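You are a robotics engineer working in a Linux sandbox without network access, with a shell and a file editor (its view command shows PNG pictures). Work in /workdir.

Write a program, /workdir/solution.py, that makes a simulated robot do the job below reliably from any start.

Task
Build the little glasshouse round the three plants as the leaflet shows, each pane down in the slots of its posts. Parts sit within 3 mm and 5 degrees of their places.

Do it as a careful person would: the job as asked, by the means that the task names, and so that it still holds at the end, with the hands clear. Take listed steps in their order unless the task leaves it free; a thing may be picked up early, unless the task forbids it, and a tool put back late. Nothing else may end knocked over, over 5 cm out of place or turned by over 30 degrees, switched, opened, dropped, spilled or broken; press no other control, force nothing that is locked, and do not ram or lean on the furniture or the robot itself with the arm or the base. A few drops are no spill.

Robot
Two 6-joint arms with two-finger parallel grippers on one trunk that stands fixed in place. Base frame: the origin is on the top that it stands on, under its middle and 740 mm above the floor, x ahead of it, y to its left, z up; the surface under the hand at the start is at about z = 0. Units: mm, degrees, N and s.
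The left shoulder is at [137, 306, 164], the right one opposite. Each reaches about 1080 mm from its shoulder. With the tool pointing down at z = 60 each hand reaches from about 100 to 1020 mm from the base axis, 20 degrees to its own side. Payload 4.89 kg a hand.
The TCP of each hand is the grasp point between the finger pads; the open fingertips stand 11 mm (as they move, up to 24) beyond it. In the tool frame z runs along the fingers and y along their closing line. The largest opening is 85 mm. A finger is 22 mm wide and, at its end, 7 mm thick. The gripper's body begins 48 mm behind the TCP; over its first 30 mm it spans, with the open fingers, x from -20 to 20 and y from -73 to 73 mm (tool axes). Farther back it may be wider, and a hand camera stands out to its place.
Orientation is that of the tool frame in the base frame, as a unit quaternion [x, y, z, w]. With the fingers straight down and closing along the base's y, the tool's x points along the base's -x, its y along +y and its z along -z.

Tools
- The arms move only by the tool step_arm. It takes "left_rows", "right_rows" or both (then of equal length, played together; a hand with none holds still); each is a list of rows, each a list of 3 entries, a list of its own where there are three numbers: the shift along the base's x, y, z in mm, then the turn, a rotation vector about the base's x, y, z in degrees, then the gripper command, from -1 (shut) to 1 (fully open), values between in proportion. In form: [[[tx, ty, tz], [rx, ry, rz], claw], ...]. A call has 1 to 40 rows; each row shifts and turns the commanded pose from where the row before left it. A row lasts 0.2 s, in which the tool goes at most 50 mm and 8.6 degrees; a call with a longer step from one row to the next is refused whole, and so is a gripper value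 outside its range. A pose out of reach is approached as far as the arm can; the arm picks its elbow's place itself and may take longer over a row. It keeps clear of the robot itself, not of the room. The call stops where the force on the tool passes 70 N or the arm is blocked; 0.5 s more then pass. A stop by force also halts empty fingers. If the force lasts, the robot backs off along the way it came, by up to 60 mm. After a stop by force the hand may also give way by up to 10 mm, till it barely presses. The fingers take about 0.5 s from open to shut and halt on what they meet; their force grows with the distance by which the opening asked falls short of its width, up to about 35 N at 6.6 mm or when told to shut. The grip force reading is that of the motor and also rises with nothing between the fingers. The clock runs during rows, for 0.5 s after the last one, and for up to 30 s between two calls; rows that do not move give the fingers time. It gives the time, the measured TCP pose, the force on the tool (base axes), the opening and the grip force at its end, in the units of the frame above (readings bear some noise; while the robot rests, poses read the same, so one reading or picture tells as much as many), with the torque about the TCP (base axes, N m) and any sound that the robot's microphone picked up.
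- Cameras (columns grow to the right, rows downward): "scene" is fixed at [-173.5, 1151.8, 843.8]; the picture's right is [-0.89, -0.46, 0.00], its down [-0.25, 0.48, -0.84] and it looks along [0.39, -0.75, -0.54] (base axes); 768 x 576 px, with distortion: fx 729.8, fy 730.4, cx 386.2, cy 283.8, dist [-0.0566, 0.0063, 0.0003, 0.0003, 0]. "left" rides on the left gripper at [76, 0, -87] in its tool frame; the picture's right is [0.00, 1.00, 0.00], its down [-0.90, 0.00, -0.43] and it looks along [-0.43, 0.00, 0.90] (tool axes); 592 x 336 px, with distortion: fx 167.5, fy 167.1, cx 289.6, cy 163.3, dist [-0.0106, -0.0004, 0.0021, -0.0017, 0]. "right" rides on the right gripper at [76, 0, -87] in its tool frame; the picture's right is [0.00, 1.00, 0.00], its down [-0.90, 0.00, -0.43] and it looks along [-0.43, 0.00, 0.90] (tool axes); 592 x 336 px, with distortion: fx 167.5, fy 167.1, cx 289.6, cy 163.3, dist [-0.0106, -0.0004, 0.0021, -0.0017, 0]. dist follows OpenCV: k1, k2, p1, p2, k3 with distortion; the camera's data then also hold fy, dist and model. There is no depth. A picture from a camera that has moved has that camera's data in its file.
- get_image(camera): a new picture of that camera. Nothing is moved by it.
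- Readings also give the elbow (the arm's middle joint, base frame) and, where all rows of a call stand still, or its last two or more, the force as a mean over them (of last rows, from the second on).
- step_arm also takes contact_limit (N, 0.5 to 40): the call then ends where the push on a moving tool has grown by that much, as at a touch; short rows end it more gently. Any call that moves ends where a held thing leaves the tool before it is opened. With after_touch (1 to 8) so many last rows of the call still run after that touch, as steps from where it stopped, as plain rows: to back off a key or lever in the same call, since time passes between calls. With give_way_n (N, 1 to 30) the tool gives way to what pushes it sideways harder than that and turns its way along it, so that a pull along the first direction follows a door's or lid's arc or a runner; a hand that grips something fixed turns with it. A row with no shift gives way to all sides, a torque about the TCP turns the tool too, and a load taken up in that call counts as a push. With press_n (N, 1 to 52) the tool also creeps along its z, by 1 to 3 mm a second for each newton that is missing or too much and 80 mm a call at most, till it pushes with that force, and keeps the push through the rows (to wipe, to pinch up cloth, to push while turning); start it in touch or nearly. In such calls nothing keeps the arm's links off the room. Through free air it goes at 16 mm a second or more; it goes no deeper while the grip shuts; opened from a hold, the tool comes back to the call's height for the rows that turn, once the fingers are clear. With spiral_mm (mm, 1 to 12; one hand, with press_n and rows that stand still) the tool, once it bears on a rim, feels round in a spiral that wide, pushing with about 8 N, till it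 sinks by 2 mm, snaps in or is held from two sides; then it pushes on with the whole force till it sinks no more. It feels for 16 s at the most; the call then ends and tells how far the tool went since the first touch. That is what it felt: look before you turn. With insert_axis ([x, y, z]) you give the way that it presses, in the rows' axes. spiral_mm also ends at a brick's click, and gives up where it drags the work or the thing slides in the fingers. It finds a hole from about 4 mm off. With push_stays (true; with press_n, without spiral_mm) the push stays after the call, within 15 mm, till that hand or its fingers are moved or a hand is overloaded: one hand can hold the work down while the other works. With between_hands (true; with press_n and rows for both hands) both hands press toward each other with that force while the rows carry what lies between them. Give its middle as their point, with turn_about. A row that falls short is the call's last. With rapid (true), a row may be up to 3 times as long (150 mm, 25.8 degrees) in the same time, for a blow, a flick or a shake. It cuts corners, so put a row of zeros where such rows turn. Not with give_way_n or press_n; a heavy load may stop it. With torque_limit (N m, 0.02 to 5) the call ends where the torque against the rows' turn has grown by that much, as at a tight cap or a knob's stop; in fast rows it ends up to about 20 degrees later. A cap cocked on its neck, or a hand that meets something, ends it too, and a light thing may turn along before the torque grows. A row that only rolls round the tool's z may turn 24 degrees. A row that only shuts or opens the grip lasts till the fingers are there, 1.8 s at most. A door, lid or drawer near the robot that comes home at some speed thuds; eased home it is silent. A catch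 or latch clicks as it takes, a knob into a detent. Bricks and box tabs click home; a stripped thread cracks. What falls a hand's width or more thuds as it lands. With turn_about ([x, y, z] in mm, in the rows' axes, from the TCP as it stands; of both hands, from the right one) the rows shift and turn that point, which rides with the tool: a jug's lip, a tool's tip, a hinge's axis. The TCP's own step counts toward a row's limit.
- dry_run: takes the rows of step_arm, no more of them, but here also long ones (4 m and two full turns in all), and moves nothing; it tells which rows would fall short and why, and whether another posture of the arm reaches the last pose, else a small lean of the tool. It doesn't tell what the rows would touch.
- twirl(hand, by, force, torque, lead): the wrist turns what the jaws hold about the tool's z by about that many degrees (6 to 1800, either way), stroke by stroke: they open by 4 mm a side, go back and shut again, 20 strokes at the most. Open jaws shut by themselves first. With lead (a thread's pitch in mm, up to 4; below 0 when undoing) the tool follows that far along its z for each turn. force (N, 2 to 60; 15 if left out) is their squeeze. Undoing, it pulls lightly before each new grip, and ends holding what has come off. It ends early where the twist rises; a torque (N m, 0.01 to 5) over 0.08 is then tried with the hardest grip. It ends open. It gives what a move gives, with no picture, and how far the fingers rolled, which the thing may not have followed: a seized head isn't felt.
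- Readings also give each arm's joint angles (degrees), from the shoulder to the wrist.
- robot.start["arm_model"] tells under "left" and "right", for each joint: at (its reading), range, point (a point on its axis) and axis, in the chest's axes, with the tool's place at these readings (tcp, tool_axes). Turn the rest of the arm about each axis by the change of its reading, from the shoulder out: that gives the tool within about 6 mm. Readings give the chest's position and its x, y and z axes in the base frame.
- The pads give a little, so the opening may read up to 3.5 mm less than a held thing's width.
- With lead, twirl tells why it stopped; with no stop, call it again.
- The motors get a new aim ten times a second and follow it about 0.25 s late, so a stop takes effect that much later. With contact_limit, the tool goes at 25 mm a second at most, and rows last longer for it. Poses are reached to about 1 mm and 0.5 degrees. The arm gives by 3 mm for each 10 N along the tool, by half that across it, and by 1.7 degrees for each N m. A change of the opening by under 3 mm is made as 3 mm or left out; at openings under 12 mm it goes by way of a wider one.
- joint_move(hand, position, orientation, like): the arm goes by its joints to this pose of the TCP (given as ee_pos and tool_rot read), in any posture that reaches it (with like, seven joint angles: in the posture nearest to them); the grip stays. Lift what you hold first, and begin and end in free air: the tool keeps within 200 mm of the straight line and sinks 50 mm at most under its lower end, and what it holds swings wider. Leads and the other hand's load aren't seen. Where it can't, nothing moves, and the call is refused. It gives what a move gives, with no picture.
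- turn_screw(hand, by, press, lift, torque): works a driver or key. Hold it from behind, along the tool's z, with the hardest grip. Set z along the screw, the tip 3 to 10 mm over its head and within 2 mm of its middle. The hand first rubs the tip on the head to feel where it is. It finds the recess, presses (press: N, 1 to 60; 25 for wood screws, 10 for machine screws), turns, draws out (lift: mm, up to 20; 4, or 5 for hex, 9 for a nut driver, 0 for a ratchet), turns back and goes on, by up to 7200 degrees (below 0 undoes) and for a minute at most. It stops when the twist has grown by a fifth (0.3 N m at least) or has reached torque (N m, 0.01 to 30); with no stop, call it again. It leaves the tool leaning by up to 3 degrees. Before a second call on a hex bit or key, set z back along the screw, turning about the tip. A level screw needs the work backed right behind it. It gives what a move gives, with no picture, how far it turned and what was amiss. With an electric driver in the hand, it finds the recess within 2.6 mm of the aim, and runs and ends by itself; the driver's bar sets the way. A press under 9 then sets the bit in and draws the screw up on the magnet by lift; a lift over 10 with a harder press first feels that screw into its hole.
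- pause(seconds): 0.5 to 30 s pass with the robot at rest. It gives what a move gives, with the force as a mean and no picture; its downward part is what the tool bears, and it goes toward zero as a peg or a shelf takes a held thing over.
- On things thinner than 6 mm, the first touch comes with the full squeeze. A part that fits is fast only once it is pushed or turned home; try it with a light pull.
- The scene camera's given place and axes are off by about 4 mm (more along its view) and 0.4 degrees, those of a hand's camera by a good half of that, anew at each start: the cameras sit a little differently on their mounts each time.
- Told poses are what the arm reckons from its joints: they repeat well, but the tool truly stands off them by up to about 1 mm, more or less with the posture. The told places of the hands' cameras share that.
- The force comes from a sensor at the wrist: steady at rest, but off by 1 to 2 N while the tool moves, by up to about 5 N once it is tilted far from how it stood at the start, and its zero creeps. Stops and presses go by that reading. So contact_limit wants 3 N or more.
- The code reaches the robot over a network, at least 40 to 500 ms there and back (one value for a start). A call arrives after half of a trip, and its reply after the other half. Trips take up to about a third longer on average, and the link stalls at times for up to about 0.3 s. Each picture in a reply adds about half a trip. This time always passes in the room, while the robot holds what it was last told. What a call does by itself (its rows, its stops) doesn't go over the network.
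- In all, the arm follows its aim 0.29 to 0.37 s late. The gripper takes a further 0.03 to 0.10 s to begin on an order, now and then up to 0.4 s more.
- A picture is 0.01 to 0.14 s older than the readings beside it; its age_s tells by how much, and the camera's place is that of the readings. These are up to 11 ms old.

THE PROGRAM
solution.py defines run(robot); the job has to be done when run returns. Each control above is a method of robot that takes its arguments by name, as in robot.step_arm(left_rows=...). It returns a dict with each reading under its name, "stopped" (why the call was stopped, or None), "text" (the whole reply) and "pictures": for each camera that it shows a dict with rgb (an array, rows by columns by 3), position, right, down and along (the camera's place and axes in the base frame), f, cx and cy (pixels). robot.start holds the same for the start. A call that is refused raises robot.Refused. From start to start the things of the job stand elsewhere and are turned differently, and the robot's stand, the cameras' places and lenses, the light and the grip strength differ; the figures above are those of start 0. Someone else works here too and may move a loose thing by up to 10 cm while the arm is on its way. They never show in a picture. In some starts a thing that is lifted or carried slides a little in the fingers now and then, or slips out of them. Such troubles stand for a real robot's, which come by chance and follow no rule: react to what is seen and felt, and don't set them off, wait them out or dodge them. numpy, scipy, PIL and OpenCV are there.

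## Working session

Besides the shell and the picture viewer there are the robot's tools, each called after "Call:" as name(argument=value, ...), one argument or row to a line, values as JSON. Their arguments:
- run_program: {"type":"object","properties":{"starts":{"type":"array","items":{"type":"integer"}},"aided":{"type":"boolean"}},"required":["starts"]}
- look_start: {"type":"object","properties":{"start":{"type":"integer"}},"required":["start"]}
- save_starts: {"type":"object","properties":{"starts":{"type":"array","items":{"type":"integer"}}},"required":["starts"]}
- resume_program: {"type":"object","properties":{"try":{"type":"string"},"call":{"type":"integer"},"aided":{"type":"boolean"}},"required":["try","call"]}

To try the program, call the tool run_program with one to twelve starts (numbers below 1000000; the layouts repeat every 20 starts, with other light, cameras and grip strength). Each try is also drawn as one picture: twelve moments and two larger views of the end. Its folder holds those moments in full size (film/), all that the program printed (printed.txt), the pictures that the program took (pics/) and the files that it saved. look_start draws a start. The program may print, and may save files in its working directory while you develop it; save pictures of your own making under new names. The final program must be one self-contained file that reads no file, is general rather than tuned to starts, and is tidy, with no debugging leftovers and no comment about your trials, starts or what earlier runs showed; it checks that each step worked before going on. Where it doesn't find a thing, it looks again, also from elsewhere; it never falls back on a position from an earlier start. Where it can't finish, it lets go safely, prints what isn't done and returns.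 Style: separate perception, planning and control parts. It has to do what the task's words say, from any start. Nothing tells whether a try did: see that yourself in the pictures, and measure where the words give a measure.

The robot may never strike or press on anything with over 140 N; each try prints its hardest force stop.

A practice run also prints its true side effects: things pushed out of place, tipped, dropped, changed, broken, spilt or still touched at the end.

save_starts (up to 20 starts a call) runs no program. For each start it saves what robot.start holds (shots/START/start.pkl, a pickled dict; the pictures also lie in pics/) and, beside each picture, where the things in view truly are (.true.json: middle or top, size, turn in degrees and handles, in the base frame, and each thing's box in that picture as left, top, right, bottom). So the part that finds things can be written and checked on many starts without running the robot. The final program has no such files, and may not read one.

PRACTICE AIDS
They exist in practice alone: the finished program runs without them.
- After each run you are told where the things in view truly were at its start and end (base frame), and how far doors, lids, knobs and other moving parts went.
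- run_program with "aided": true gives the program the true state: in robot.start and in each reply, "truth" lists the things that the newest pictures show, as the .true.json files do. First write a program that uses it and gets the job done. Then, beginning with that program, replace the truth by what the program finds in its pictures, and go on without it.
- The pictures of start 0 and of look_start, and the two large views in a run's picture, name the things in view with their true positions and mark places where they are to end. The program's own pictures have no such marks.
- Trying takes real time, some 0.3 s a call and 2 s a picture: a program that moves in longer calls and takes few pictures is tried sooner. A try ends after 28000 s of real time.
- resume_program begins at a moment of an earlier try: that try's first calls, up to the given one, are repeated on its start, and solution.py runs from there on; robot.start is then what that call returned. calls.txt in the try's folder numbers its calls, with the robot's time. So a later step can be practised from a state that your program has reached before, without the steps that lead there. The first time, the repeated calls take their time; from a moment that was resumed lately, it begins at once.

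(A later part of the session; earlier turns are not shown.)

```bash
cd /workdir; ls; cat mk.sh; cat dev/frame.py; wc -l src/*; ls runs/031_start61
```

```text
dev
mk.sh
pics
runs
shots
solution.py
src
start0
tmp
#!/bin/bash
cd /workdir
if [ "$1" = final ]; then cat src/[a-z]_*.py > solution.py; else cat src/[a-z]_*.py dev/hooks.py $2 > solution.py; fi
python -c "import solution" && wc -l solution.py

# carries the frame along its usual route in short stretches and logs its true tilt
def _build(b):
    b.clear_the_way(); b.survey(); S=b.scene
    S.steps=S.steps[-2:]; S.loose=[i for i in S.loose if i.part.covers]
    for rep in range(REPS):
        way=b.choose_way(); b.approach(way.item,way.grip); b.pick_up(way.item,way.grip); arm=b.arm
        _log('PICK',arm.name,_p(way.item.pose),'grip',_p(way.grip),'right joints',arm.reading['right_joint angles'])
        try:
            for g in track(arm.reach.route(arm.pose,b.load.hand_for(way.goal)),40)[1:]:
                arm.move(g,stride=30); arm.look(); t=_true('eaves frame',arm.pose)
                _log('  AT',_p(arm.pose),'F',arm.reading[arm.name+'_wrist_force'],'tilt',t and t['tilt'],t and t['centre'])
                if t and t['tilt']>3 and not hasattr(D,'shot'):
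                    D.shot=1
                    for c in ('scene','right'): cv2.imwrite('hit_%s.png'%c,np.asarray(arm.robot.r.get_image(camera=c)['pictures'][c]['rgb'])[...,::-1])
        except Setback as e: _log('  SETBACK',e); return
        b.free_the_hand()
Builder.build=_build
REPS=1; D.save=False
  137 src/a_head.py
  118 src/b_shapes.py
  165 src/c_parts.py
  482 src/d_percept.py
  257 src/e_plan.py
  132 src/f_control.py
  323 src/g_job.py
 1614 total
calls.txt
film
film.png
hit_right.png
hit_scene.png
log.txt
pics
printed.txt
solution.py
```

View /workdir/runs/031_start61/hit_scene.png

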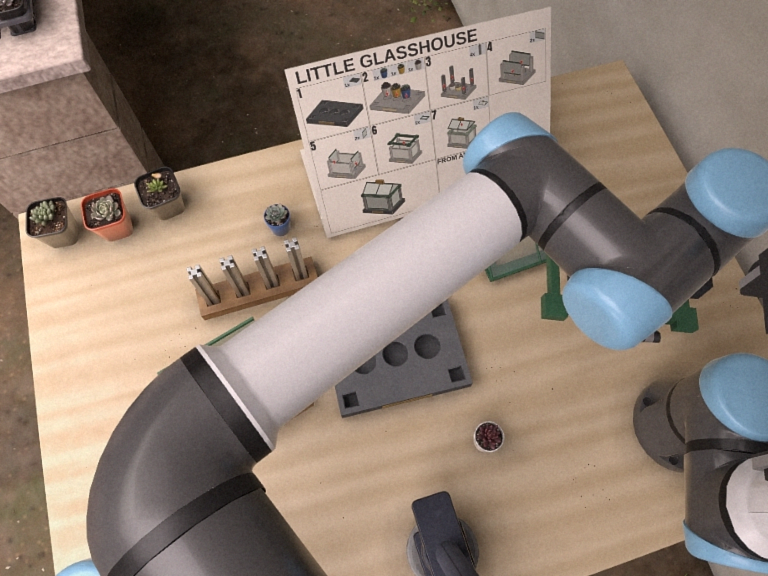

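View /workdir/runs/031_start61/hit_right.png

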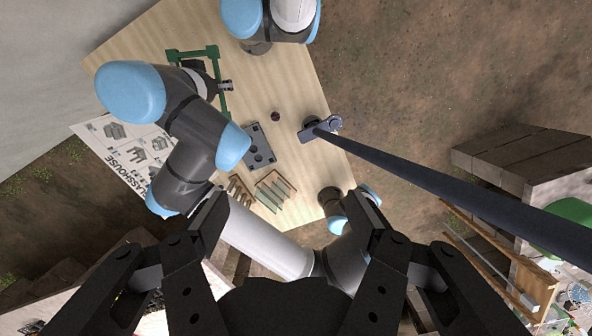

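```bash
cd /workdir; cat src/e_plan.py src/f_control.py
```

```text
# ======================================================================================
# Planning
# ======================================================================================

CRUISE_HEIGHT = 265  # of the TCP; whatever it holds then passes over everything else
SKYLINE = 140  # nothing but the leaflet stands higher till the roof is on
TURNING_ZONE = ((280, -230), (480, 300))  # here a held part can swing clear of the robot
WRIST_RANGE = 163  # how far the hand may turn from the arm's heading
SPARE_ZONE = ((210, 490), (-220, 480))  # here a part may be put aside
LEAST_ROOM, SOME_ROOM = -6, 8  # round a hand that grips, and round a part that is put aside
WIDE_OPEN = 85


class Reach:
    """What the geometry of one arm allows."""

    WRIST_OFFSET, WRIST_BACK, WRIST_ABOVE, WRIST_RADIUS = 133.3, 100, 242, 65
    SHOULDER_HEIGHT, SHOULDER_OFFSET, SHOULDER_RADIUS = 164, 138, 85
    UPPER_ARM, FOREARM, STRETCHED = 425, 392, 805

    def __init__(self, side):
        self.side, self.base = side, np.array([60.0, 420.0 * side])
        self.wall = RIGHT_FOOT_EDGE  # the y of an elbow that is about to touch the wall

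    def heading(self, hand):
        """The way that the arm points, which is the hand's yaw in the middle of its range."""
        x, y = apply(hand, (0, 0, self.WRIST_ABOVE))[:2] - self.base
        offset = math.asin(min(1.0, self.WRIST_OFFSET / math.hypot(x, y)))
        return math.degrees(math.atan2(y, x) + self.side * offset)

    def wrist_turn(self, hand):
        return wrap(yaw_of(hand) - self.heading(hand))

    def shoulder(self, hand):
        """The frame that turns with the arm about its foot, at the height of the shoulder."""
        return pose(*self.base, self.SHOULDER_HEIGHT, self.heading(hand))

    def wrist_joints(self, hand):
        """Where the three joints of the wrist stand, from the hand's end to the forearm's."""
        left = self.shoulder(hand)[:3, 1]
        back = np.cross(hand[:3, 2], left)
        back *= self.WRIST_BACK / np.linalg.norm(back)
        first = apply(hand, (0, 0, self.WRIST_ABOVE))
        return np.cumsum([first, back, self.side * self.WRIST_OFFSET * left], axis=0)

    def forearm_end(self, hand):
        """How far it stands ahead of the shoulder and above it."""
        return apply(np.linalg.inv(self.shoulder(hand)), self.wrist_joints(hand)[-1])[::2]

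    def is_at_ease(self, hand):
        """Whether the arm is neither folded up nor stretched out."""
        return 190 < self.forearm_end(hand)[0] < 690

    def elbow_y(self, hand):
        ahead, rise = self.forearm_end(hand)
        span = math.hypot(ahead, rise)
        cosine = (self.UPPER_ARM**2 + span**2 - self.FOREARM**2) / (2 * self.UPPER_ARM * span)
        out = self.UPPER_ARM * math.cos(math.atan2(rise, ahead) + math.acos(min(1.0, cosine)))
        return apply(self.shoulder(hand), (out, 0, 0))[1]

    def spares_wall(self, poses):
        return all(self.elbow_y(hand) > self.wall + 25 for hand in track(poses))

    def spares_shoulder(self, poses, load):
        """Whether points that ride with the hand keep clear of the arm's own shoulder."""
        for hand in track(poses):
            shoulder = apply(self.shoulder(hand), [(0, -self.side * self.SHOULDER_OFFSET, 0)])
            if level_gap(apply(hand, load), shoulder) < self.SHOULDER_RADIUS:
                return False
        return True

    def cruise(self, hand):
        """The upright hand at cruise height, or as high as the arm gets at this spot."""
        upright = pose(*hand[:2, 3], CRUISE_HEIGHT, yaw_of(hand))
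        ahead, rise = self.forearm_end(upright)
        highest = math.sqrt(max(0.0, self.STRETCHED**2 - ahead**2))
        return pose(z=min(0.0, highest - rise)) @ upright

    def route(self, start, goal):
        """Poses that lead up from the start, across, and to cruise height above the goal."""
        turn = self.wrist_turn(goal) - self.wrist_turn(start)
        if distance(start, goal) < 130 and abs(turn) < 25:
            return [self.cruise(start), self.cruise(goal)]
        (leaving, first), (arriving, last) = self._way_out(start), self._way_out(goal)
        count = max(1, math.ceil(abs(last[2] - first[2]) / 60))
        turning = [pose(x, y, CRUISE_HEIGHT, yaw) for x, y, yaw in np.linspace(first, last, count + 1)]
        return leaving + turning + arriving[::-1]

    def _way_out(self, hand):
        """Poses on the way to the turning zone, and the x, y and unwrapped yaw on arrival."""
        spot = np.clip(hand[:2, 3], *TURNING_ZONE)
        heading = self.heading(pose(*spot))
        yaw = self.heading(hand) + self.wrist_turn(hand)
        first = np.r_[hand[:2, 3], yaw]
        last = np.r_[spot, np.clip(yaw, heading - WRIST_RANGE, heading + WRIST_RANGE)]
        x, y, yaw = first + (last - first) * 50 / max(50.0, distance(hand, pose(*spot)))
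        return [self.cruise(hand), self.cruise(pose(x, y, 0, yaw))], last


def clearance(hand, opening, obstacles):
    """The least distance between obstacle points and a hand that comes straight down."""
    boxes = [  # middle in x, half sizes in x and y, lower end
        (0, 11, opening / 2 + 14, -24),  # fingers
        (0, 20, opening / 2 + 31, 18),  # knuckles
        (0, 20, opening / 5 + 55, 45),  # links
        (0, 40, 45, 70),  # body
        (-72, 33, 30, 65),  # camera
    ]
    x, y, z = apply(np.linalg.inv(hand), obstacles).T
    return min(
        np.max([np.abs(x - middle) - half_x, np.abs(y) - half_y, low - z], axis=0).min()
        for middle, half_x, half_y, low in boxes
    )


def room_for(reach, hand, opening, obstacles):
    """How much room a hand has, and its wrist; none if that cannot turn so far."""
    if abs(reach.wrist_turn(hand)) > WRIST_RANGE - tilt_of(hand) / 2:
        return -math.inf
    solid = np.vstack([obstacles - (0, 0, depth) for depth in (0, 40, 80)])
    round_wrist = cdist(reach.wrist_joints(hand), obstacles).min() - reach.WRIST_RADIUS
    return min(clearance(hand, opening, solid), round_wrist)


def low_route(route, obstacles):
    """The route for a hand with a pot, brought as far down as the things below it allow."""
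    rings = [(50, -42), (80, 18), (130, 45)]  # out to each radius, the lower end of pot or hand
    hands = track([at_height(hand, 0) for hand in route])
    spots = np.array([hand[:2, 3] for hand in hands])
    away = np.linalg.norm(spots[:, None] - obstacles[:, :2], axis=2)
    least = np.full(len(spots), PLINTH_TOP[0, 2] - rings[0][1])
    for radius, low in rings:
        least = np.maximum(least, np.where(away < radius, obstacles[:, 2] - low, 0).max(axis=1))
    apart = np.linalg.norm(spots[:, None] - spots, axis=2)
    heights = 20 + (least - 1.5 * np.maximum(apart - 30, 0)).max(axis=1)
    return [at_height(hand, min(z, CRUISE_HEIGHT)) for hand, z in zip(hands, heights)]


def equivalents(where, period):
    """The poses in which a part looks the same."""
    return [where @ pose(yaw=yaw) for yaw in np.arange(0, 360, period or 10)]


def ranked_poses(reach, options, grip, opening, obstacles):
    """The best few poses of a part for the hand's room and its wrist, as (merit, pose)."""
    ranked = []
    for option in options:
        hand = option @ grip
        room = room_for(reach, hand, opening, obstacles)
        if room > LEAST_ROOM:
            strain = 0.03 * abs(reach.wrist_turn(hand)) + tilt_of(hand)
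            ranked.append((min(room, 40) + 5 * min(room - 5, 0) - strain, option))
    return sorted(ranked, key=lambda entry: -entry[0])[:4]


@dataclass(eq=False)
class Way:
    """How an item is to be moved: into its place for a step, or else aside."""

    item: Item
    source: np.ndarray  # the one of its equivalent poses that the grip refers to
    grip: np.ndarray
    goal: np.ndarray
    step: Step = None
    aside: Item = None  # what it then is


def transfers(reach, item, place, round_item, round_place):
    """Ways to move an item without tipping it over, best first, as (source, grip, goal)."""
    form, ways = item.form, []
    period = 360 if item.lies else form.shape.period
    for grip in form.grips:
        pairs = itertools.product(
            ranked_poses(reach, equivalents(item.pose, period), grip, form.opening, round_item),
            ranked_poses(reach, equivalents(place, period or 180), grip, form.opening, round_place),
        )
        ways += [(a + b, source, grip, goal) for (a, source), (b, goal) in pairs]
    return [way[1:] for way in sorted(ways, key=lambda way: -way[0])]


def ways_to_places(reach, scene, items):
    """Ways to build in one of the items; first at the places that suit the other arm least."""
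    other_foot = pose(*reach.base * (1, -1))
    places = [(step, scene.plinth @ step.place) for step in scene.due_steps()]
    places.sort(key=lambda entry: distance(entry[1], other_foot))
    for (step, place), item in itertools.product(places, items):
        for way in transfers(reach, item, place, scene.obstacles(item), scene.tops(item)):
            yield Way(item, *way, step=step)


def spare_spots(reach, form, grip, obstacles):
    """A few poses on the table with room for a part and for this grip on it, the best first."""
    tree, ranked = cKDTree(obstacles[:, :2]), []
    xs, ys = (range(low, high + 1, 20) for low, high in SPARE_ZONE)
    middle = pose(*np.mean(TURNING_ZONE, axis=0))
    for x, y, yaw in itertools.product(xs, ys, range(0, 360, 45)):
        spot = pose(x, y, 0, yaw)
        room = tree.query(apply(spot, form.top)[:, :2])[0].min()
        if room > SOME_ROOM and reach.is_at_ease(spot @ grip):
            effort = abs(reach.wrist_turn(spot @ grip)) + distance(spot, middle)
            ranked.append((min(room, 45) - 0.05 * effort, spot))
    spots = (spot for _, spot in sorted(ranked, key=lambda entry: -entry[0]))
    roomy = (at for at in spots if room_for(reach, at @ grip, form.opening, obstacles) > SOME_ROOM)
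    return itertools.islice(roomy, 6)


def ways_to_stand_up(reach, item, obstacles):
    """The hand takes a lying item leaning one way, and sets it down leaning the other way."""
    form, to_lying = item.form, np.linalg.inv(item.form.upright)
    if item.pose[2, 3] > 0 or level_gap(item.top(), obstacles) < 4:
        return
    for grip in form.righting_grips:
        if room_for(reach, item.pose @ grip, form.opening, obstacles) > SOME_ROOM:
            for spot in spare_spots(reach, item.part, to_lying @ grip, obstacles):
                yield Way(item, item.pose, grip, spot @ to_lying, aside=Item(item.part, spot))


def ways_aside(reach, scene, items):
    """Ways to set an item on the bare table, upright if there is room for that manoeuvre."""
    for item in items:
        form, obstacles = item.form, scene.obstacles(item)
        if item.lies:
            yield from ways_to_stand_up(reach, item, obstacles)
        for next_grip in form.righting_grips if item.lies else form.grips:
            for spot in spare_spots(reach, form, next_grip, obstacles):
                for way in transfers(reach, item, spot, obstacles, obstacles)[:3]:
                    yield Way(item, *way, aside=Item(item.part, way[-1], item.lies))


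def agenda(scene):
    """What to try next, in this order, as (what yields ways, the items for it).

    A fallen part waits till its like are built in, which makes room, unless it is in their way.
    """
    lying = [item for item in scene.due_items() if item.lies]
    upright = [item for item in scene.due_items() if not item.lies]
    in_the_way = [item for item in lying if level_gap(item.top(), scene.plinth_top()) < 10]
    can_stand = [item for item in upright if item.part not in (LONG_WALL, SHORT_WALL)]
    options = [(ways_aside, in_the_way), (ways_to_places, upright), (ways_aside, lying + can_stand)]
    return [(ways, items) for ways, items in options if items]


def survey_poses(again):
    """Hand poses whose pictures together cover the work area; other ones for a second round."""
    spots = [(520, 330, 0), (330, 330, 15), (320, 60, 15), (300, -210, 15), (500, -210, 0), (520, 60, 0)]
    shift = (-25, -50, -30) if again else (0, 0, 0)
    return [motion(np.r_[np.add((x, y, 330), shift), 0, pitch, 0]) for x, y, pitch in spots]


def calibration_poses(reach, plinth):
    """For each side of the plinth, poses that look across it; the first shows its face too."""
    sides = [plinth @ pose(z=175, yaw=yaw) for yaw in (0, 90, 180, 270)]
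    offsets = [(30,), (-110, -80, 30)] * 2
    ordered = sorted(zip(sides, offsets), key=lambda entry: reach.wrist_turn(entry[0]))
    return [[side @ pose(x=x) for x in options] for side, options in ordered]


# ======================================================================================
# Control
# ======================================================================================

TOOL_TO_HAND = np.diag([-1.0, 1.0, -1.0])
PARKING_WAY = [  # x, y, z and yaw for the left arm; the right one mirrors them
    (480, 60, 400, 0),
    (380, 70, 600, -30),
    (200, 150, 680, -40),
    (55, 135, 690, -65),
]


class Arm:
    """One arm with its gripper and camera."""

    def __init__(self, robot, name):
        self.robot, self.name, self.reading = robot, name, robot.start
        self.reach = Reach(side=1 if name == "left" else -1)
        self.camera = Camera()
        self.opening = WIDE_OPEN
        self.bumps = 0

    @property
    def pose(self):
        matrix = pose(*self.reading[f"{self.name}_ee_pos"])
        tool = Rotation.from_quat(self.reading[f"{self.name}_tool_rot"])
        matrix[:3, :3] = tool.as_matrix() @ TOOL_TO_HAND
        return matrix

    @property
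    def gap(self):
        return self.reading[f"{self.name}_finger_gap"]

    def look(self):
        picture = self.robot.get_image(camera=self.name)["pictures"][self.name]
        return View(self.camera, picture, self.pose, self.gap)

    def _row(self, step=(0,) * 6):
        claw = min(1.0, self.opening / 42.6 - 1)
        return [[float(v) for v in step[:3]], [float(v) for v in step[3:]], claw]

    def _rows(self, poses, stride=40, turn=8):
        rows = []
        for start, goal in zip([self.pose, *poses], poses):
            shift = goal[:3, 3] - start[:3, 3]
            spin = Rotation.from_matrix(goal[:3, :3] @ start[:3, :3].T).as_rotvec(degrees=True)
            count = math.ceil(max(np.linalg.norm(shift) / stride, np.linalg.norm(spin) / turn))
            stages = np.round(np.linspace(0, np.r_[shift, spin], count + 1), 1)
            rows += [self._row(step) for step in np.diff(stages, axis=0) if step.any()]
        return rows

    def _play(self, rows, **options):
        """Plays rows; returns why they were stopped, or None."""
        for first in range(0, len(rows), 40):
            batch = {f"{self.name}_rows": rows[first : first + 40]}
            try:
                self.reading = self.robot.step_arm(**batch, **options)
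            except self.robot.Refused as refusal:
                raise Setback(f"a move was refused ({refusal})") from refusal
            if self.reading["stopped"]:
                return self.reading["stopped"]
        return None

    def can_follow(self, poses):
        if not self.reach.spares_wall([self.pose, *poses]):
            return False
        rows = self._rows(poses, stride=200, turn=65)
        try:
            reply = self.robot.dry_run(**{f"{self.name}_rows": rows[:40] or [self._row()]})
        except self.robot.Refused:
            return False
        return not any("short" in key for key in reply)

    def move(self, *poses, stride=40):
        """Goes through free air."""
        if not self.reach.spares_wall([self.pose, *poses]):
            raise Setback(f"the {self.name} elbow would come too near the wall")
        stopped = self._play(self._rows(poses, stride) + [self._row()])
        if stopped and "left the tool" in stopped:
            raise Setback("a part has slipped out of the fingers")
        if stopped:
            self.bumps += 1
            raise Setback(f"the {self.name} arm was {stopped}")
        if np.linalg.norm(difference(self.pose, poses[-1])[:3]) > 10:
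            raise Setback(f"the {self.name} arm fell short of its goal")

    def travel(self, goal):
        """Goes by way of cruise height to above the goal."""
        self.move(*self.reach.route(self.pose, goal))

    def come_above(self, hand, height):
        """Takes on the goal's place and lean up here, then goes down to that high above it."""
        self.move(at_height(hand, self.pose[2, 3]), pose(z=height) @ hand)

    def align(self, goal):
        """Takes out the last fraction of a millimetre."""
        for _ in range(4):
            error = np.abs(difference(self.pose, goal))
            if (error < (0.35, 0.35, 0.8, 0.2, 0.2, 0.2)).all():
                return
            self._play(self._rows([goal]) or [self._row()])

    def lower(self, height, force, stride=2):
        """Goes straight down to a height; returns whether a touch stopped it before."""
        rows = self._rows([at_height(self.pose, height)], stride)
        return self._play(rows, contact_limit=force) is not None

    def press(self, force, **options):
        self._play([self._row()] * 5, press_n=force, **options)

    def set_opening(self, opening):
        if opening != self.opening:
            self.opening = opening
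            self._play([self._row()])

    def holds(self, part):
        return abs(self.gap - part.width) < 2.2

    def _parking_way(self):
        side = self.reach.side
        return [pose(x, side * y, z, side * yaw) for x, y, z, yaw in PARKING_WAY]

    def park(self):
        """Folds the arm up high and turns its shoulder away from the table."""
        way = self._parking_way()
        self.move(*self.reach.route(self.pose, way[0])[:-2], *way)

    def unpark(self):
        self.move(*self._parking_way()[::-1])
```

```bash
cd /workdir; cat src/g_job.py; cat runs/031_start61/printed.txt | cut -c1-220
```

```text
# ======================================================================================
# The job
# ======================================================================================

TRIES_PER_STEP = 12
MOVES_PER_TRY = 4  # a part may have to be put aside and stood up before it can be built in
HOVER = 22  # how far a part's foot is held above the mouth of its seat before it is lowered
PROBES = [(0, 0)] * 2 + [spot for r in (1.2, 2.4) for spot in ((r, 0), (-r, 0), (0, r), (0, -r))]


class Builder:
    """Works through the steps with one arm, while the other one waits out of the way."""

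    def __init__(self, robot):
        self.arm, self.spare = Arm(robot, "left"), Arm(robot, "right")
        self.scene = Scene()
        self.load = None
        self.surveys = 0
        self.plinth_in_doubt = False

    def build(self):
        self.retry(self.clear_the_way)
        self.retry(self.survey)
        while self.scene.steps:
            self.retry(self.do_step)

    def retry(self, action):
        for _ in range(TRIES_PER_STEP):
            try:
                return action()
            except Setback as setback:
                print(f"Setback: {setback}.")
                self.free_the_hand()
                if self.arm.bumps > 1:
                    raise Setback("something is in the arm's way") from setback
        raise Setback("there were too many setbacks")

    def do_step(self):
        if self.plinth_in_doubt:
            self.overlook()
        for _ in range(MOVES_PER_TRY):
            way = self.choose_way()
            self.approach(way.item, way.grip)
            self.pick_up(way.item, way.grip)
            if way.step:
                return self.build_in(way.step, np.linalg.inv(self.scene.plinth) @ way.goal)
            self.put_aside(way)
        raise Setback(f"the {way.item.part.name} cannot be brought within reach")

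    # ---- arms ----

    def clear_the_way(self):
        for arm in (self.arm, self.spare):
            arm.move(at_height(arm.pose, 340))
        self.arm.move(survey_poses(again=False)[0])
        self.spare.park()

    def change_arms(self):
        self.arm.park()
        self.arm, self.spare = self.spare, self.arm
        self.arm.unpark()
        if not self.arm.camera.calibrated:
            self.scene.measure_plinth_and_mount(self.views_from_the_sides())
            self.arm.camera.calibrated = True
        self.overlook()

    # ---- looking ----

    def survey(self):
        """Looks over the whole work area and notes where everything is."""
        if self.arm.name != "left":
            self.change_arms()
        arm, scene, views = self.arm, self.scene, []
        arm.set_opening(WIDE_OPEN)
        poses = survey_poses(again=self.surveys % 2)
        self.surveys += 1
        if self.surveys > 1:
            arm.travel(poses[0])
        for hand in poses:
            arm.move(hand)
            views.append(arm.look())
        if not arm.camera.calibrated:
            arm.reach.wall = self.spare.reach.wall = table_edge(views)
            scene.find_leaflet(views)
            scene.spot_plinth(views)
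            side_views = self.views_from_the_sides()
            scene.measure_plinth_and_mount(side_views)
            scene.orient_plinth(side_views + views)
            arm.camera.calibrated = True
        scene.find_loose_parts(views)

    def go_if_possible(self, hand):
        """Takes the empty hand to a pose; returns whether it could get there."""
        arm = self.arm
        route = [*arm.reach.route(arm.pose, hand), hand]
        possible = abs(arm.reach.wrist_turn(hand)) < WRIST_RANGE and arm.can_follow(route)
        if possible:
            arm.move(*route)
        return possible

    def views_from_the_sides(self):
        """Looks across the plinth from each side, to measure it and the camera's mount."""
        views, leaflet = [], apply(self.scene.leaflet, LEAFLET_FACE)
        for options in calibration_poses(self.arm.reach, self.scene.plinth):
            clear = [hand for hand in options if clearance(hand, WIDE_OPEN, leaflet) > 15]
            if any(self.go_if_possible(hand) for hand in clear):
                views.append(self.arm.look())
        if len(views) < 2:
            raise Setback("the plinth cannot be looked at from two sides")
        return views

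    def views_from_above(self, height):
        """Looks down on the plinth, from a new place each time that a view is asked for."""
        arm, plinth = self.arm, self.scene.plinth
        yaws = (yaw_of(arm.pose), arm.reach.heading(plinth))
        for offset, yaw in itertools.product((40, 0, -40), yaws):
            if self.go_if_possible(pose(*plinth[:2, 3], height, yaw) @ pose(x=offset)):
                arm.set_opening(WIDE_OPEN)
                yield arm.look()

    def overlook(self):
        self.plinth_in_doubt = False
        if not any(self.scene.follow_plinth(view) for view in self.views_from_above(220)):
            raise Setback("the plinth does not show from above")

    def inspect(self, step):
        """Checks from above that the part sits in its place; if not, it counts as loose again."""
        part, scene, place = step.part, self.scene, self.scene.plinth @ step.place
        views = self.views_from_above(max(180, apply(place, part.top)[:, 2].max() + 85))
        verdicts = (scene.judge(step, view) for view in views if view.shows_most_of(part.shape, place))
        sits, where = next(verdicts, (False, place))
        if sits or [sits for sits, _ in itertools.islice(verdicts, 2)] == [True, True]:
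            return
        scene.loose.insert(0, Item(part, pose(*where[:3, 3], yaw_of(where))))
        raise Setback(f"the {part.name} does not sit in its place")

    # ---- fetching ----

    def choose_way(self):
        """The next move that an arm can make; that arm is brought to work."""
        scene, name = self.scene, self.scene.steps[0].part.name
        if not scene.due_items():
            self.survey()
        if not scene.due_items():
            raise Setback(f"no {name} is in sight")
        for (ways, items), change in itertools.product(agenda(scene), (False, True)):
            if change:
                self.change_arms()
            way = next(filter(self.is_feasible, ways(self.arm.reach, scene, items)), None)
            if way:
                way.item.pose = way.source
                return way
        scene.loose = []
        raise Setback(f"neither arm can move the {name}")

    def is_feasible(self, way):
        arm, pick, put = self.arm, way.source @ way.grip, way.goal @ way.grip
        fetch, carry = arm.reach.route(arm.pose, pick), arm.reach.route(pick, put)
        load = apply(np.linalg.inv(way.grip), way.item.form.top)
        return (
            min(hand[2, 3] for hand in carry) > SKYLINE + way.grip[2, 3]
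            and arm.reach.spares_shoulder(carry, load)
            and arm.can_follow([*fetch, pick, *carry, put])
        )

    def approach(self, item, grip):
        """Brings the open fingers above an item, and makes sure of its place on the way."""
        arm, scene = self.arm, self.scene
        arm.travel(item.pose @ grip)
        arm.set_opening(WIDE_OPEN)
        if scene.sight(item, arm.look()) > 20:
            raise Setback(f"the {item.part.name} has moved")
        arm.set_opening(item.part.opening)
        arm.come_above(item.pose @ grip, 60)
        if not item.lies and scene.sight(item, arm.look()) > 7:
            raise Setback(f"the {item.part.name} has moved")
        arm.align(pose(z=60) @ item.pose @ grip)

    def pick_up(self, item, grip):
        arm, part, hand = self.arm, item.part, item.pose @ grip
        if item.lies:
            arm.lower(grip[2, 3], force=6, stride=5)  # to the table, or to what else it lies on
        elif arm.lower(hand[2, 3], force=6, stride=5):
            raise Setback(f"the fingers met something on their way to the {part.name}")
        else:
            arm.align(hand)
        arm.set_opening(part.closing)
        if not arm.holds(part):
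            arm.set_opening(part.opening)
            raise Setback(f"the fingers did not close on the {part.name}")
        self.load = Load(item, np.linalg.inv(grip))
        self.scene.loose.remove(item)
        if part is not CORNER_POST and not item.lies:
            self.look_at_load((1.5, 1, 0, 0, 0, 1))
        arm.move(pose(z=25) @ arm.pose, stride=10)

    def check_grip(self):
        if not self.arm.holds(self.load.part):
            raise Setback(f"the {self.load.part.name} has slipped out")

    def look_at_load(self, spread):
        self.check_grip()
        view = self.arm.look()
        self.load.measure(view, spread)
        return view

    # ---- placing ----

    def carry_to(self, where):
        """Takes the load to above a place; the plants are carried low."""
        arm = self.arm
        route = arm.reach.route(arm.pose, self.load.hand_for(where))
        if self.load.part in POTS:
            low = low_route(route, self.scene.obstacles())
            route = low if arm.can_follow(low) else route
        arm.move(*route, stride=30)

    def build_in(self, step, place):
        """Takes the load to its place, given in the plinth's frame, and sees that it sits."""
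        self.carry_to(self.scene.plinth @ place)
        self.plinth_in_doubt = True
        try:
            self.feel_for_seat(place)
            self.plinth_in_doubt = False
        except Setback:
            if self.arm.holds(step.part):  # else it may well have slid into its seat
                raise
        self.let_go()
        self.inspect(step)
        self.scene.steps.remove(step)

    def feel_for_seat(self, place):
        """Tries to set the load into its seat, with a fresh look for each try."""
        part, scene = self.load.part, self.scene
        if part.covers:
            self.look_at_load(part.play)
        for probe in PROBES:
            self.arm.move(self.hover(scene.plinth @ place), stride=15)
            view = self.look_at_load(part.play)
            if not part.covers and part not in POTS:
                scene.follow_plinth(view)
            if self.set_down(scene.plinth @ place @ pose(*probe)):
                return
        raise Setback(f"the {part.name} does not go into its seat")

    def hover(self, where):
        return pose(z=self.load.part.entry + HOVER) @ self.load.hand_for(where)

    def set_down(self, where):
        """Lowers the load by touch; returns whether it went all the way into its seat."""
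        arm, part = self.arm, self.load.part
        arm.move(self.hover(where), stride=15)
        arm.align(self.hover(where))
        seat = self.load.hand_for(where)[2, 3]
        height = self.touch_down(seat)
        if 2.5 < height < 0.7 * part.entry:
            arm.press(2 * part.push)
            height = self.touch_down(seat)
        if height < part.slack:
            return True
        arm.move(at_height(arm.pose, self.hover(where)[2, 3]), stride=10)
        return False

    def touch_down(self, seat, beyond=8):
        """Goes down till the load touches; returns how far the hand is above the given height."""
        touched = self.arm.lower(seat - beyond, self.load.part.push)
        self.check_grip()
        if not touched:
            raise Setback(f"the {self.load.part.name} met nothing at its place")
        return self.arm.pose[2, 3] - seat

    def put_aside(self, way):
        hand = self.load.hand_for(way.goal)
        self.carry_to(way.goal)
        self.arm.come_above(hand, 30)
        self.touch_down(hand[2, 3], beyond=18)
        self.scene.loose.append(way.aside)
        self.let_go()

    def let_go(self):
        part, self.load = self.load.part, None
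        self.arm.set_opening(part.opening)
        self.arm.move(pose(z=50) @ self.arm.pose, stride=20)

    def put_back(self):
        """Sets the load down where it came from, as well as that can be done."""
        item = self.load.item
        with contextlib.suppress(Setback):
            self.carry_to(item.pose)
            probes = PROBES if item.form.shape.foot else PROBES[:1]
            any(self.set_down(item.pose @ pose(*probe)) for probe in probes)
        if self.arm.holds(item.part):
            self.arm.lower(25, force=5)

    def free_the_hand(self):
        """After a setback, a part that is still held goes back; a lost one is searched for."""
        if self.load is None:
            return
        if self.arm.holds(self.load.part):
            self.put_back()
        if self.arm.holds(self.load.part):
            self.scene.loose.insert(0, self.load.item)
        else:
            self.scene.loose, self.scene.last_fall = [], self.arm.pose
        self.let_go()

    def withdraw(self):
        """Lifts the hand clear of everything."""
        if self.arm.pose[2, 3] < SKYLINE + 50:
            with contextlib.suppress(Setback):
                self.arm.move(self.arm.reach.cruise(self.arm.pose))


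def run(robot):
    builder = Builder(robot)
    try:
        builder.build()
    except (Setback, robot.Refused) as reason:
        builder.withdraw()
        print(f"Stopped, because {reason}.")
        print("Not done: " + ", ".join(step.part.name for step in builder.scene.steps) + ".")
    else:
        print("The glasshouse is built.")
The glasshouse is built.
```

```bash
cd /workdir; cat src/a_head.py src/c_parts.py; cat dev/hooks.py
```

```text
"""Builds the little glasshouse round its three plants.

The steps are those of the leaflet: pots, corner posts, long panes, short panes, eaves frame and
roof. Each part is found with a hand camera, measured again in the fingers, lowered into its
place by touch, and looked at once more before the next one is fetched.

Units are mm, degrees and N. A pose is a 4 x 4 matrix. A part's own frame has its origin under
its middle, with x along its length and z up. The hand's frame has its origin at the TCP, with
z up the wrist and y along the closing line, so that the camera rides on its -x side.
"""

import contextlib
import itertools
import math
from collections import Counter
from dataclasses import dataclass

import cv2
import numpy as np
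from scipy.optimize import least_squares
from scipy.spatial import cKDTree
from scipy.spatial.distance import cdist
from scipy.spatial.transform import Rotation

# ======================================================================================
# Geometry
# ======================================================================================


def pose(x=0.0, y=0.0, z=0.0, yaw=0.0):
    return motion([x, y, z, 0, 0, yaw])


def motion(step):
    """The pose for a shift and a rotation vector, given as six numbers."""
    matrix = np.eye(4)
    matrix[:3, :3] = Rotation.from_rotvec(np.radians(step[3:])).as_matrix()
    matrix[:3, 3] = step[:3]
    return matrix


def turn_about(point, x=0.0, y=0.0):
    return pose(*point) @ motion([0, 0, 0, x, y, 0]) @ np.linalg.inv(pose(*point))


def difference(first, second):
    """The six numbers that lead from the first pose to the second, in the first one's axes."""
    step = np.linalg.inv(first) @ second
    return np.r_[step[:3, 3], np.degrees(Rotation.from_matrix(step[:3, :3]).as_rotvec())]


def apply(matrix, points):
    return np.asarray(points, float) @ matrix[:3, :3].T + matrix[:3, 3]


def yaw_of(matrix):
    return math.degrees(math.atan2(matrix[1, 0], matrix[0, 0]))


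def tilt_of(matrix):
    return math.degrees(math.acos(min(1.0, matrix[2, 2])))


def at_height(matrix, z):
    return pose(z=z - matrix[2, 3]) @ matrix


def distance(first, second):
    """The level distance between two poses."""
    return float(np.linalg.norm(first[:2, 3] - second[:2, 3]))


def level_gap(points, others):
    """The least level distance between two sets of points."""
    return float(cdist(np.asarray(points)[:, :2], others[:, :2]).min())


def track(poses, spacing=30.0):
    """Closely spaced poses along the straight lines that join the given ones."""
    dense = [poses[0]]
    for start, goal in zip(poses, poses[1:]):
        step = difference(start, goal)
        count = max(1, math.ceil(np.linalg.norm(step[:3]) / spacing))
        dense += [start @ motion(step * (k + 1) / count) for k in range(count)]
    return dense


def wrap(angle, period=360.0):
    return (angle + period / 2) % period - period / 2


def ramp(value, zero, one):
    return np.clip((value - zero) / (one - zero), 0.0, 1.0)


def line(start, end, spacing=4.0):
    """Samples along an edge: each row holds a point and the edge's direction."""
    start, end = np.array(start, float), np.array(end, float)
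    length = np.linalg.norm(end - start)
    count = max(2, round(length / spacing))
    points = start + np.outer((np.arange(count) + 1) / (count + 1), end - start)
    return np.hstack([points, np.tile((end - start) / length, (count, 1))])


def outline(corners, z, spacing=4.0):
    pairs = zip(corners, corners[1:] + corners[:1])
    return np.vstack([line((*a, z), (*b, z), spacing) for a, b in pairs])


def mirrored(quarter):
    """The corners of a doubly symmetric polygon, from those in its first quadrant."""
    half = quarter + [(-x, y) for x, y in reversed(quarter)]
    return half + [(-x, -y) for x, y in half]


def rectangle(half_x, half_y, z, spacing=4.0):
    return outline(mirrored([(half_x, half_y)]), z, spacing)


def circle(radius, z, count=32):
    angle = np.arange(count) * 2 * np.pi / count
    cos, sin, zero = np.cos(angle), np.sin(angle), np.zeros(count)
    return np.stack([radius * cos, radius * sin, zero + z, -sin, cos, zero], axis=1)


def area(half_x, half_y, z, spacing=8.0):
    """Points that cover a level rectangle."""
    xs, ys = (np.linspace(-h, h, 1 + round(2 * h / spacing)) for h in (half_x, half_y))
    return np.array([(x, y, z) for x in xs for y in ys])


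def repeated(samples, offsets):
    """Copies of points or edge samples at several level offsets."""
    padding = samples.shape[1] - 2
    return np.vstack([samples + np.pad(np.array(o, float), (0, padding)) for o in offsets])


# ======================================================================================
# The parts and the steps
# ======================================================================================

LEAN = 40  # of a hand that takes a lying part in order to stand it up
PADS = (0, 0, -18)  # where the fingertips bear on what they hold


class Setback(Exception):
    """Something did not go as planned; the step may be tried again."""


@dataclass(eq=False)
class Part:
    """A kind of part, and how it is handled."""

    name: str
    shape: Shape
    top: np.ndarray  # points on its upper surface
    least_score: float  # that a search must give it from close by
    grips: list  # poses of the hand in the part's frame
    opening: float  # of the fingers, to reach round it and to let it go
    width: float  # what the opening reads while it is held
    entry: float  # how deep it goes into its seat
    play: tuple  # how far it may shift and turn in the fingers, as far as the camera can tell
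    closing: float = 0.0  # the opening that is asked for to hold it
    push: float = 8.0  # N
    covers: bool = False  # whether it hides the plinth from a camera above it
    stand: np.ndarray = None  # points on the stand that it comes in
    lying: "Lying" = None  # the same part on its side

    @property
    def slack(self):
        """Up to this height above its seat it is surely in it, and not on its rim."""
        return min(0.55 * self.entry, 32)


@dataclass(eq=False)
class Lying(Part):
    """A part that has fallen on its side, with its upper end towards +x."""

    upright: np.ndarray = None  # the frame that it has when it stands
    righting_grips: list = None  # by which it can be stood up


def both_ways(*hands):
    """The grips with the camera on either side."""
    return [hand @ pose(yaw=yaw) for hand in hands for yaw in (0, 180)]


def leaning(x):
    """A hand that takes a lying part at this x and leans out over the nearer end."""
    return motion([x, 0, 26, 0, math.copysign(LEAN, x), 0])


def pot(name, colour, mark, ink):
    handling = dict(opening=62, width=43, entry=18, play=(0, 0.5, 5, 0, 0, 0), closing=39, push=7)
    rolled = [turn_about((0, 0, 21), x=roll) @ pose(15, 0, 37) for roll in (-25, 25)]
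    lying = Lying(
        name=name,
        shape=lying_pot_shape(colour),
        top=repeated(area(30, 20, 42), [(8, 0)]),
        least_score=1.75,
        grips=both_ways(pose(15, 0, 25), *rolled),
        upright=motion([-22, 0, 16, 0, 82, 0]),
        righting_grips=both_ways(leaning(16)),
        **handling,
    )
    shape = pot_shape(mark, ink)
    return Part(name, shape, area(20, 20, 65), 1.1, [pose(z=42)], lying=lying, **handling)


def post(name):
    handling = dict(opening=40, width=20, entry=18, play=(0, 0.7, 5, 0, 0, 0.5))
    lying = Lying(
        name=name,
        shape=LYING_POST,
        top=area(63, 10, 20),
        least_score=0.65,
        grips=both_ways(*(pose(x, 0, 25) for x in (0, -40, 40)), leaning(-50), leaning(50)),
        upright=motion([-63, 0, 10, 0, 90, 0]),
        righting_grips=both_ways(leaning(45)),
        **handling,
    )
    top, holder = area(10, 10, 126), area(25, 25, 22)
    return Part(name, POST, top, 0.7, [pose(z=101)], stand=holder, lying=lying, **handling)


def pane(name, half_length):
    handling = dict(opening=14, width=4, entry=108, play=(0, 1, 0, 0, 0, 1), push=5)
    shape, top = pane_shape(half_length), area(half_length, 2, 99)
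    return Part(name, shape, top, 0.5, [pose(z=90)], stand=area(90, 25, 22), **handling)


POTS = [
    pot("white pot", "pale", "maroon", ink=(-0.5, -0.5, -0.5)),
    pot("yellow pot", "yellow", "yellow", ink=(-0.7, -0.4, 0.9)),
    pot("blue pot", "blue", "blue", ink=(1.0, 0.0, -1.2)),
]
CORNER_POST = post("corner post")
LONG_WALL = pane("long pane", 79)
SHORT_WALL = pane("short pane", 49)
EAVES_FRAME = Part(
    name="eaves frame",
    shape=FRAME,
    top=area(99, 69, 16),
    least_score=0.7,
    grips=[pose(y=55, z=25.5), pose(y=-55, z=25.5)],
    opening=36,
    width=12,
    entry=8,
    play=(1, 1, 5, 2, 5, 1),
    covers=True,
)
GABLED_ROOF = Part(
    name="roof",
    shape=ROOF,
    top=np.vstack([area(95, 65, 35), area(95, 30, 60), area(25, 7, 78)]),
    least_score=0.9,
    grips=[pose(z=84)],
    opening=40,
    width=14,
    entry=7,
    play=(1, 1, 5, 2, 2, 1),
    covers=True,
)
PLINTH_TOP = area(105, 75, 24)
LEAFLET_FACE = np.vstack([area(0, 210, z) + (LEAFLET_LEAN * z, 0, 0) for z in range(0, 270, 15)])


@dataclass(eq=False)
class Step:
    """One step of the leaflet."""

    part: Part
    place: np.ndarray  # in the plinth's frame
    guide: Shape  # what shows where that place is, once the earlier steps are done


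STEPS = [
    *[Step(part, pose(*well, 6), PLINTH) for part, well in zip(POTS, WELLS)],
    *[Step(CORNER_POST, pose(*socket, 6), PLINTH) for socket in SOCKETS],
    *[Step(LONG_WALL, pose(0, y, 24), PLINTH_WITH_POSTS) for y in (-55, 55)],
    *[Step(SHORT_WALL, pose(x, 0, 24, 90), PLINTH_WITH_POSTS) for x in (-85, 85)],
    Step(EAVES_FRAME, pose(z=124), PLINTH_WITH_POSTS),
    Step(GABLED_ROOF, pose(z=133), PLINTH_WITH_FRAME),
]


@dataclass(eq=False)
class Item:
    """A part where it was last seen."""

    part: Part
    pose: np.ndarray
    lies: bool = False

    @property
    def form(self):
        return self.part.lying if self.lies else self.part

    def top(self):
        return apply(self.pose, self.form.top)




# ---------------- development logging (not part of the final program) ----------------
import pickle, time
class D: truth=None; n=0; b=None; tag='x'; log=None; save=True; elbow=0; eerr=0
def _log(*a):
    print(*a,file=D.log,flush=True)
class Proxy:
    def __init__(s,r): s.r=r; s.start=r.start; s.Refused=r.Refused
    def step_arm(s,**kw):
        rep=s.r.step_arm(**kw); h='left' if 'left_rows' in kw else 'right'
        if rep.get('truth'): D.truth=rep['truth']
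        if h=='right': D.elbow=min(D.elbow,rep['right_elbow'][1])
        opt={k:v for k,v in kw.items() if 'rows' not in k}
        if (opt and opt!={'contact_limit':6}) or rep['stopped']: _log('    call',h[0],'t',rep['clock'],opt,rep[h+'_ee_pos'],'F',rep[h+'_wrist_force'],'M',rep[h+'_moment'],'gap',rep[h+'_finger_gap'],(rep['stopped'] or '')[:90],[(k,v) for k,v in rep.items() if not k.startswith(('left','right','chest')) and k not in('stopped','text','clock','truth','pictures')] or '')
        return rep
    def dry_run(s,**kw):
        rep=s.r.dry_run(**kw); bad=[(k,str(v)[:150]) for k,v in rep.items() if 'short' in k]
        if bad: _log('    dry',len(list(kw.values())[0]),bad)
        return rep
    def get_image(s,camera):
        rep=s.r.get_image(camera=camera); D.truth=rep.get('truth'); b=D.b
        p=dict(rep['pictures'][camera]); p['truth']=D.truth
        p['tcp']={a.name:(a.pose[:3,3],a.pose[:3,:3]@TOOL_TO_HAND,a.gap) for a in(b.arm,b.spare)}
        done=13-len(b.scene.steps)
        p['mount']=b.arm.camera.mount; p['plinth']=b.scene.plinth; p['step']=done; p['table']=b.arm.camera.table_colours[:]
        p['in_hand']=b.load.in_hand if b.load else None
        if D.save: pickle.dump(p,open('x%03d_%s_%02d%s.pkl'%(D.n,camera,done,D.tag),'wb'))
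        D.n+=1
        return rep
NAMES={'white pot':'houseleek','yellow pot':'small spiky','blue pot':'small red','eaves frame':'eaves'}
def _true(name,near):
    L=[t for t in D.truth or [] if NAMES.get(name,name) in t['name'] and 'holder' not in t['name']]
    return min(L,key=lambda t:np.hypot(*(np.array(t['centre'][:2])-near[:2,3]))) if L else None
def _r(v): return np.round(v,1).tolist()
def _p(w): return [round(v) for v in (*w[:3,3],yaw_of(w))]
def _wrap(cls,name,before=None,after=None,tag=None):
    f=getattr(cls,name)
    def g(self,*a,**k):
        old=D.tag; D.tag=tag or old
        if before: before(self,*a,**k)
        try: r=f(self,*a,**k)
        except Setback as e:
            if name=='do_step': _log('  SETBACK',e)
            raise
        finally: D.tag=old
        if after: after(self,r,*a,**k)
        return r
    setattr(cls,name,g)
def _err(name,w,per):
    t=_true(name,w)
    if not t: return None
    return _r([*(w[:2,3]-t['centre'][:2]),wrap(yaw_of(w)-t['yaw'],per) if per else 0])+(['tilt',t['tilt']] if t['tilt']>5 else [])
def _pre_set(b,where):
    pl=_true('plinth',where)
    if pl: D.pl=pl
    part=b.load.part; est=b.arm.pose@b.load.in_hand; t=_true(part.name,est)
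    if t and hasattr(D,'pl'):
        P=pose(*D.pl['centre'][:2],0,D.pl['yaw']); tp=P@np.linalg.inv(b.scene.plinth)@where
        T=pose(*t['centre'][:2],t['foot_top_z'][0],t['yaw']); T=where@np.linalg.inv(est)@T
        e=difference(tp,T); per=part.shape.period
        _log('  AIM',part.name,'err',_r(e[:3]),_r(wrap(e[5],per)) if per else 0,'tilt',t['tilt'],'in_hand',_r(difference(np.eye(4),b.load.in_hand)))
def _post_inspect(b,r,step):
    w=b.scene.plinth@step.place; t=_true(step.part.name,w); pl=_true('plinth',w); s=''
    if t and pl:
        tp=pose(*pl['centre'][:2],0,pl['yaw'])@step.place; e=difference(tp,pose(*t['centre'][:2],t['foot_top_z'][0],t['yaw'])); per=step.part.shape.period
        s='true %s %s tilt %s'%(_r(e[:3]),_r(wrap(e[5],per)) if per else 0,t['tilt'])
    _log('  DONE',step.part.name,s)
B=Builder
_wrap(B,'do_step',before=lambda b:_log('STEP',13-len(b.scene.steps),b.scene.steps[0].part.name,b.arm.name,'t',b.arm.reading['clock']))
_wrap(B,'survey',tag='survey',after=lambda b,r:_log('  survey',[(i.part.name[:4]+('_L' if i.lies else ''),_p(i.pose)) for i in b.scene.loose],'leaflet',_p(b.scene.leaflet),'wall',b.arm.reach.wall))
_wrap(B,'views_from_the_sides',tag='cal')
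_wrap(Scene,'measure_plinth_and_mount',after=lambda s,r,v:_log('  cal',D.b.arm.name,_r(v[0].camera.mount),'plinth',_p(s.plinth),'err',_err('plinth',s.plinth,180)))
_wrap(Scene,'sight',after=lambda s,r,i,v:_log('  sight moved %.1f err'%r,_err(i.part.name,i.pose,i.part.shape.period)))
_wrap(B,'approach',tag='sight'); _wrap(B,'pick_up',tag='grip',after=lambda b,r,i,g:i.lies and _log('  took',_p(b.arm.pose),'gap',b.arm.gap,'elbow err',round(b.arm.reach.elbow_y(b.arm.pose)-b.arm.reading[b.arm.name+'_elbow'][1])))
_wrap(B,'build_in',tag='held'); _wrap(B,'change_arms',before=lambda b:_log('  CHANGE ARMS'))
_wrap(B,'choose_way',after=lambda b,w:w.step or _log('  WAY',b.arm.name,w.item.part.name,'lies' if w.item.lies else 'up',_p(w.source),'grip',_p(w.grip),round(tilt_of(w.grip)),'->','lies' if w.aside.lies else 'up',_p(w.aside.pose)))
_wrap(B,'set_down',before=_pre_set); _wrap(B,'inspect',tag='done',after=_post_inspect)
_fit=best_fit
def best_fit(shape,view,guesses,*a,**k):
    w,ag=_fit(shape,view,guesses,*a,**k)
    if shape not in (PLINTH,PLINTH_WITH_POSTS,PLINTH_WITH_FRAME) and D.tag!='sight': _log('  fit',D.tag,'agree %.2f'%ag,_r(difference(guesses[0],w)))
    return w,ag
_fp=Scene.follow_plinth
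def _find_plinth(s,*a,**k):
    old=s.plinth; r=_fp(s,*a,**k); _log('  plinth',D.tag,r,_r(difference(old,s.plinth)[[0,1,5]]),'err',_err('plinth',s.plinth,360)); return r
Scene.follow_plinth=_find_plinth
_init=Builder.__init__
def _i(b,robot): _init(b,robot); D.b=b
Builder.__init__=_i
_run=run
def run(robot):
    D.log=open('log.txt','w'); t=time.process_time()
    _run(Proxy(robot)); _log('END t',D.b.arm.reading['clock'],'cpu %.0f'%(time.process_time()-t),'pictures',D.n,'elbow',D.elbow)
```

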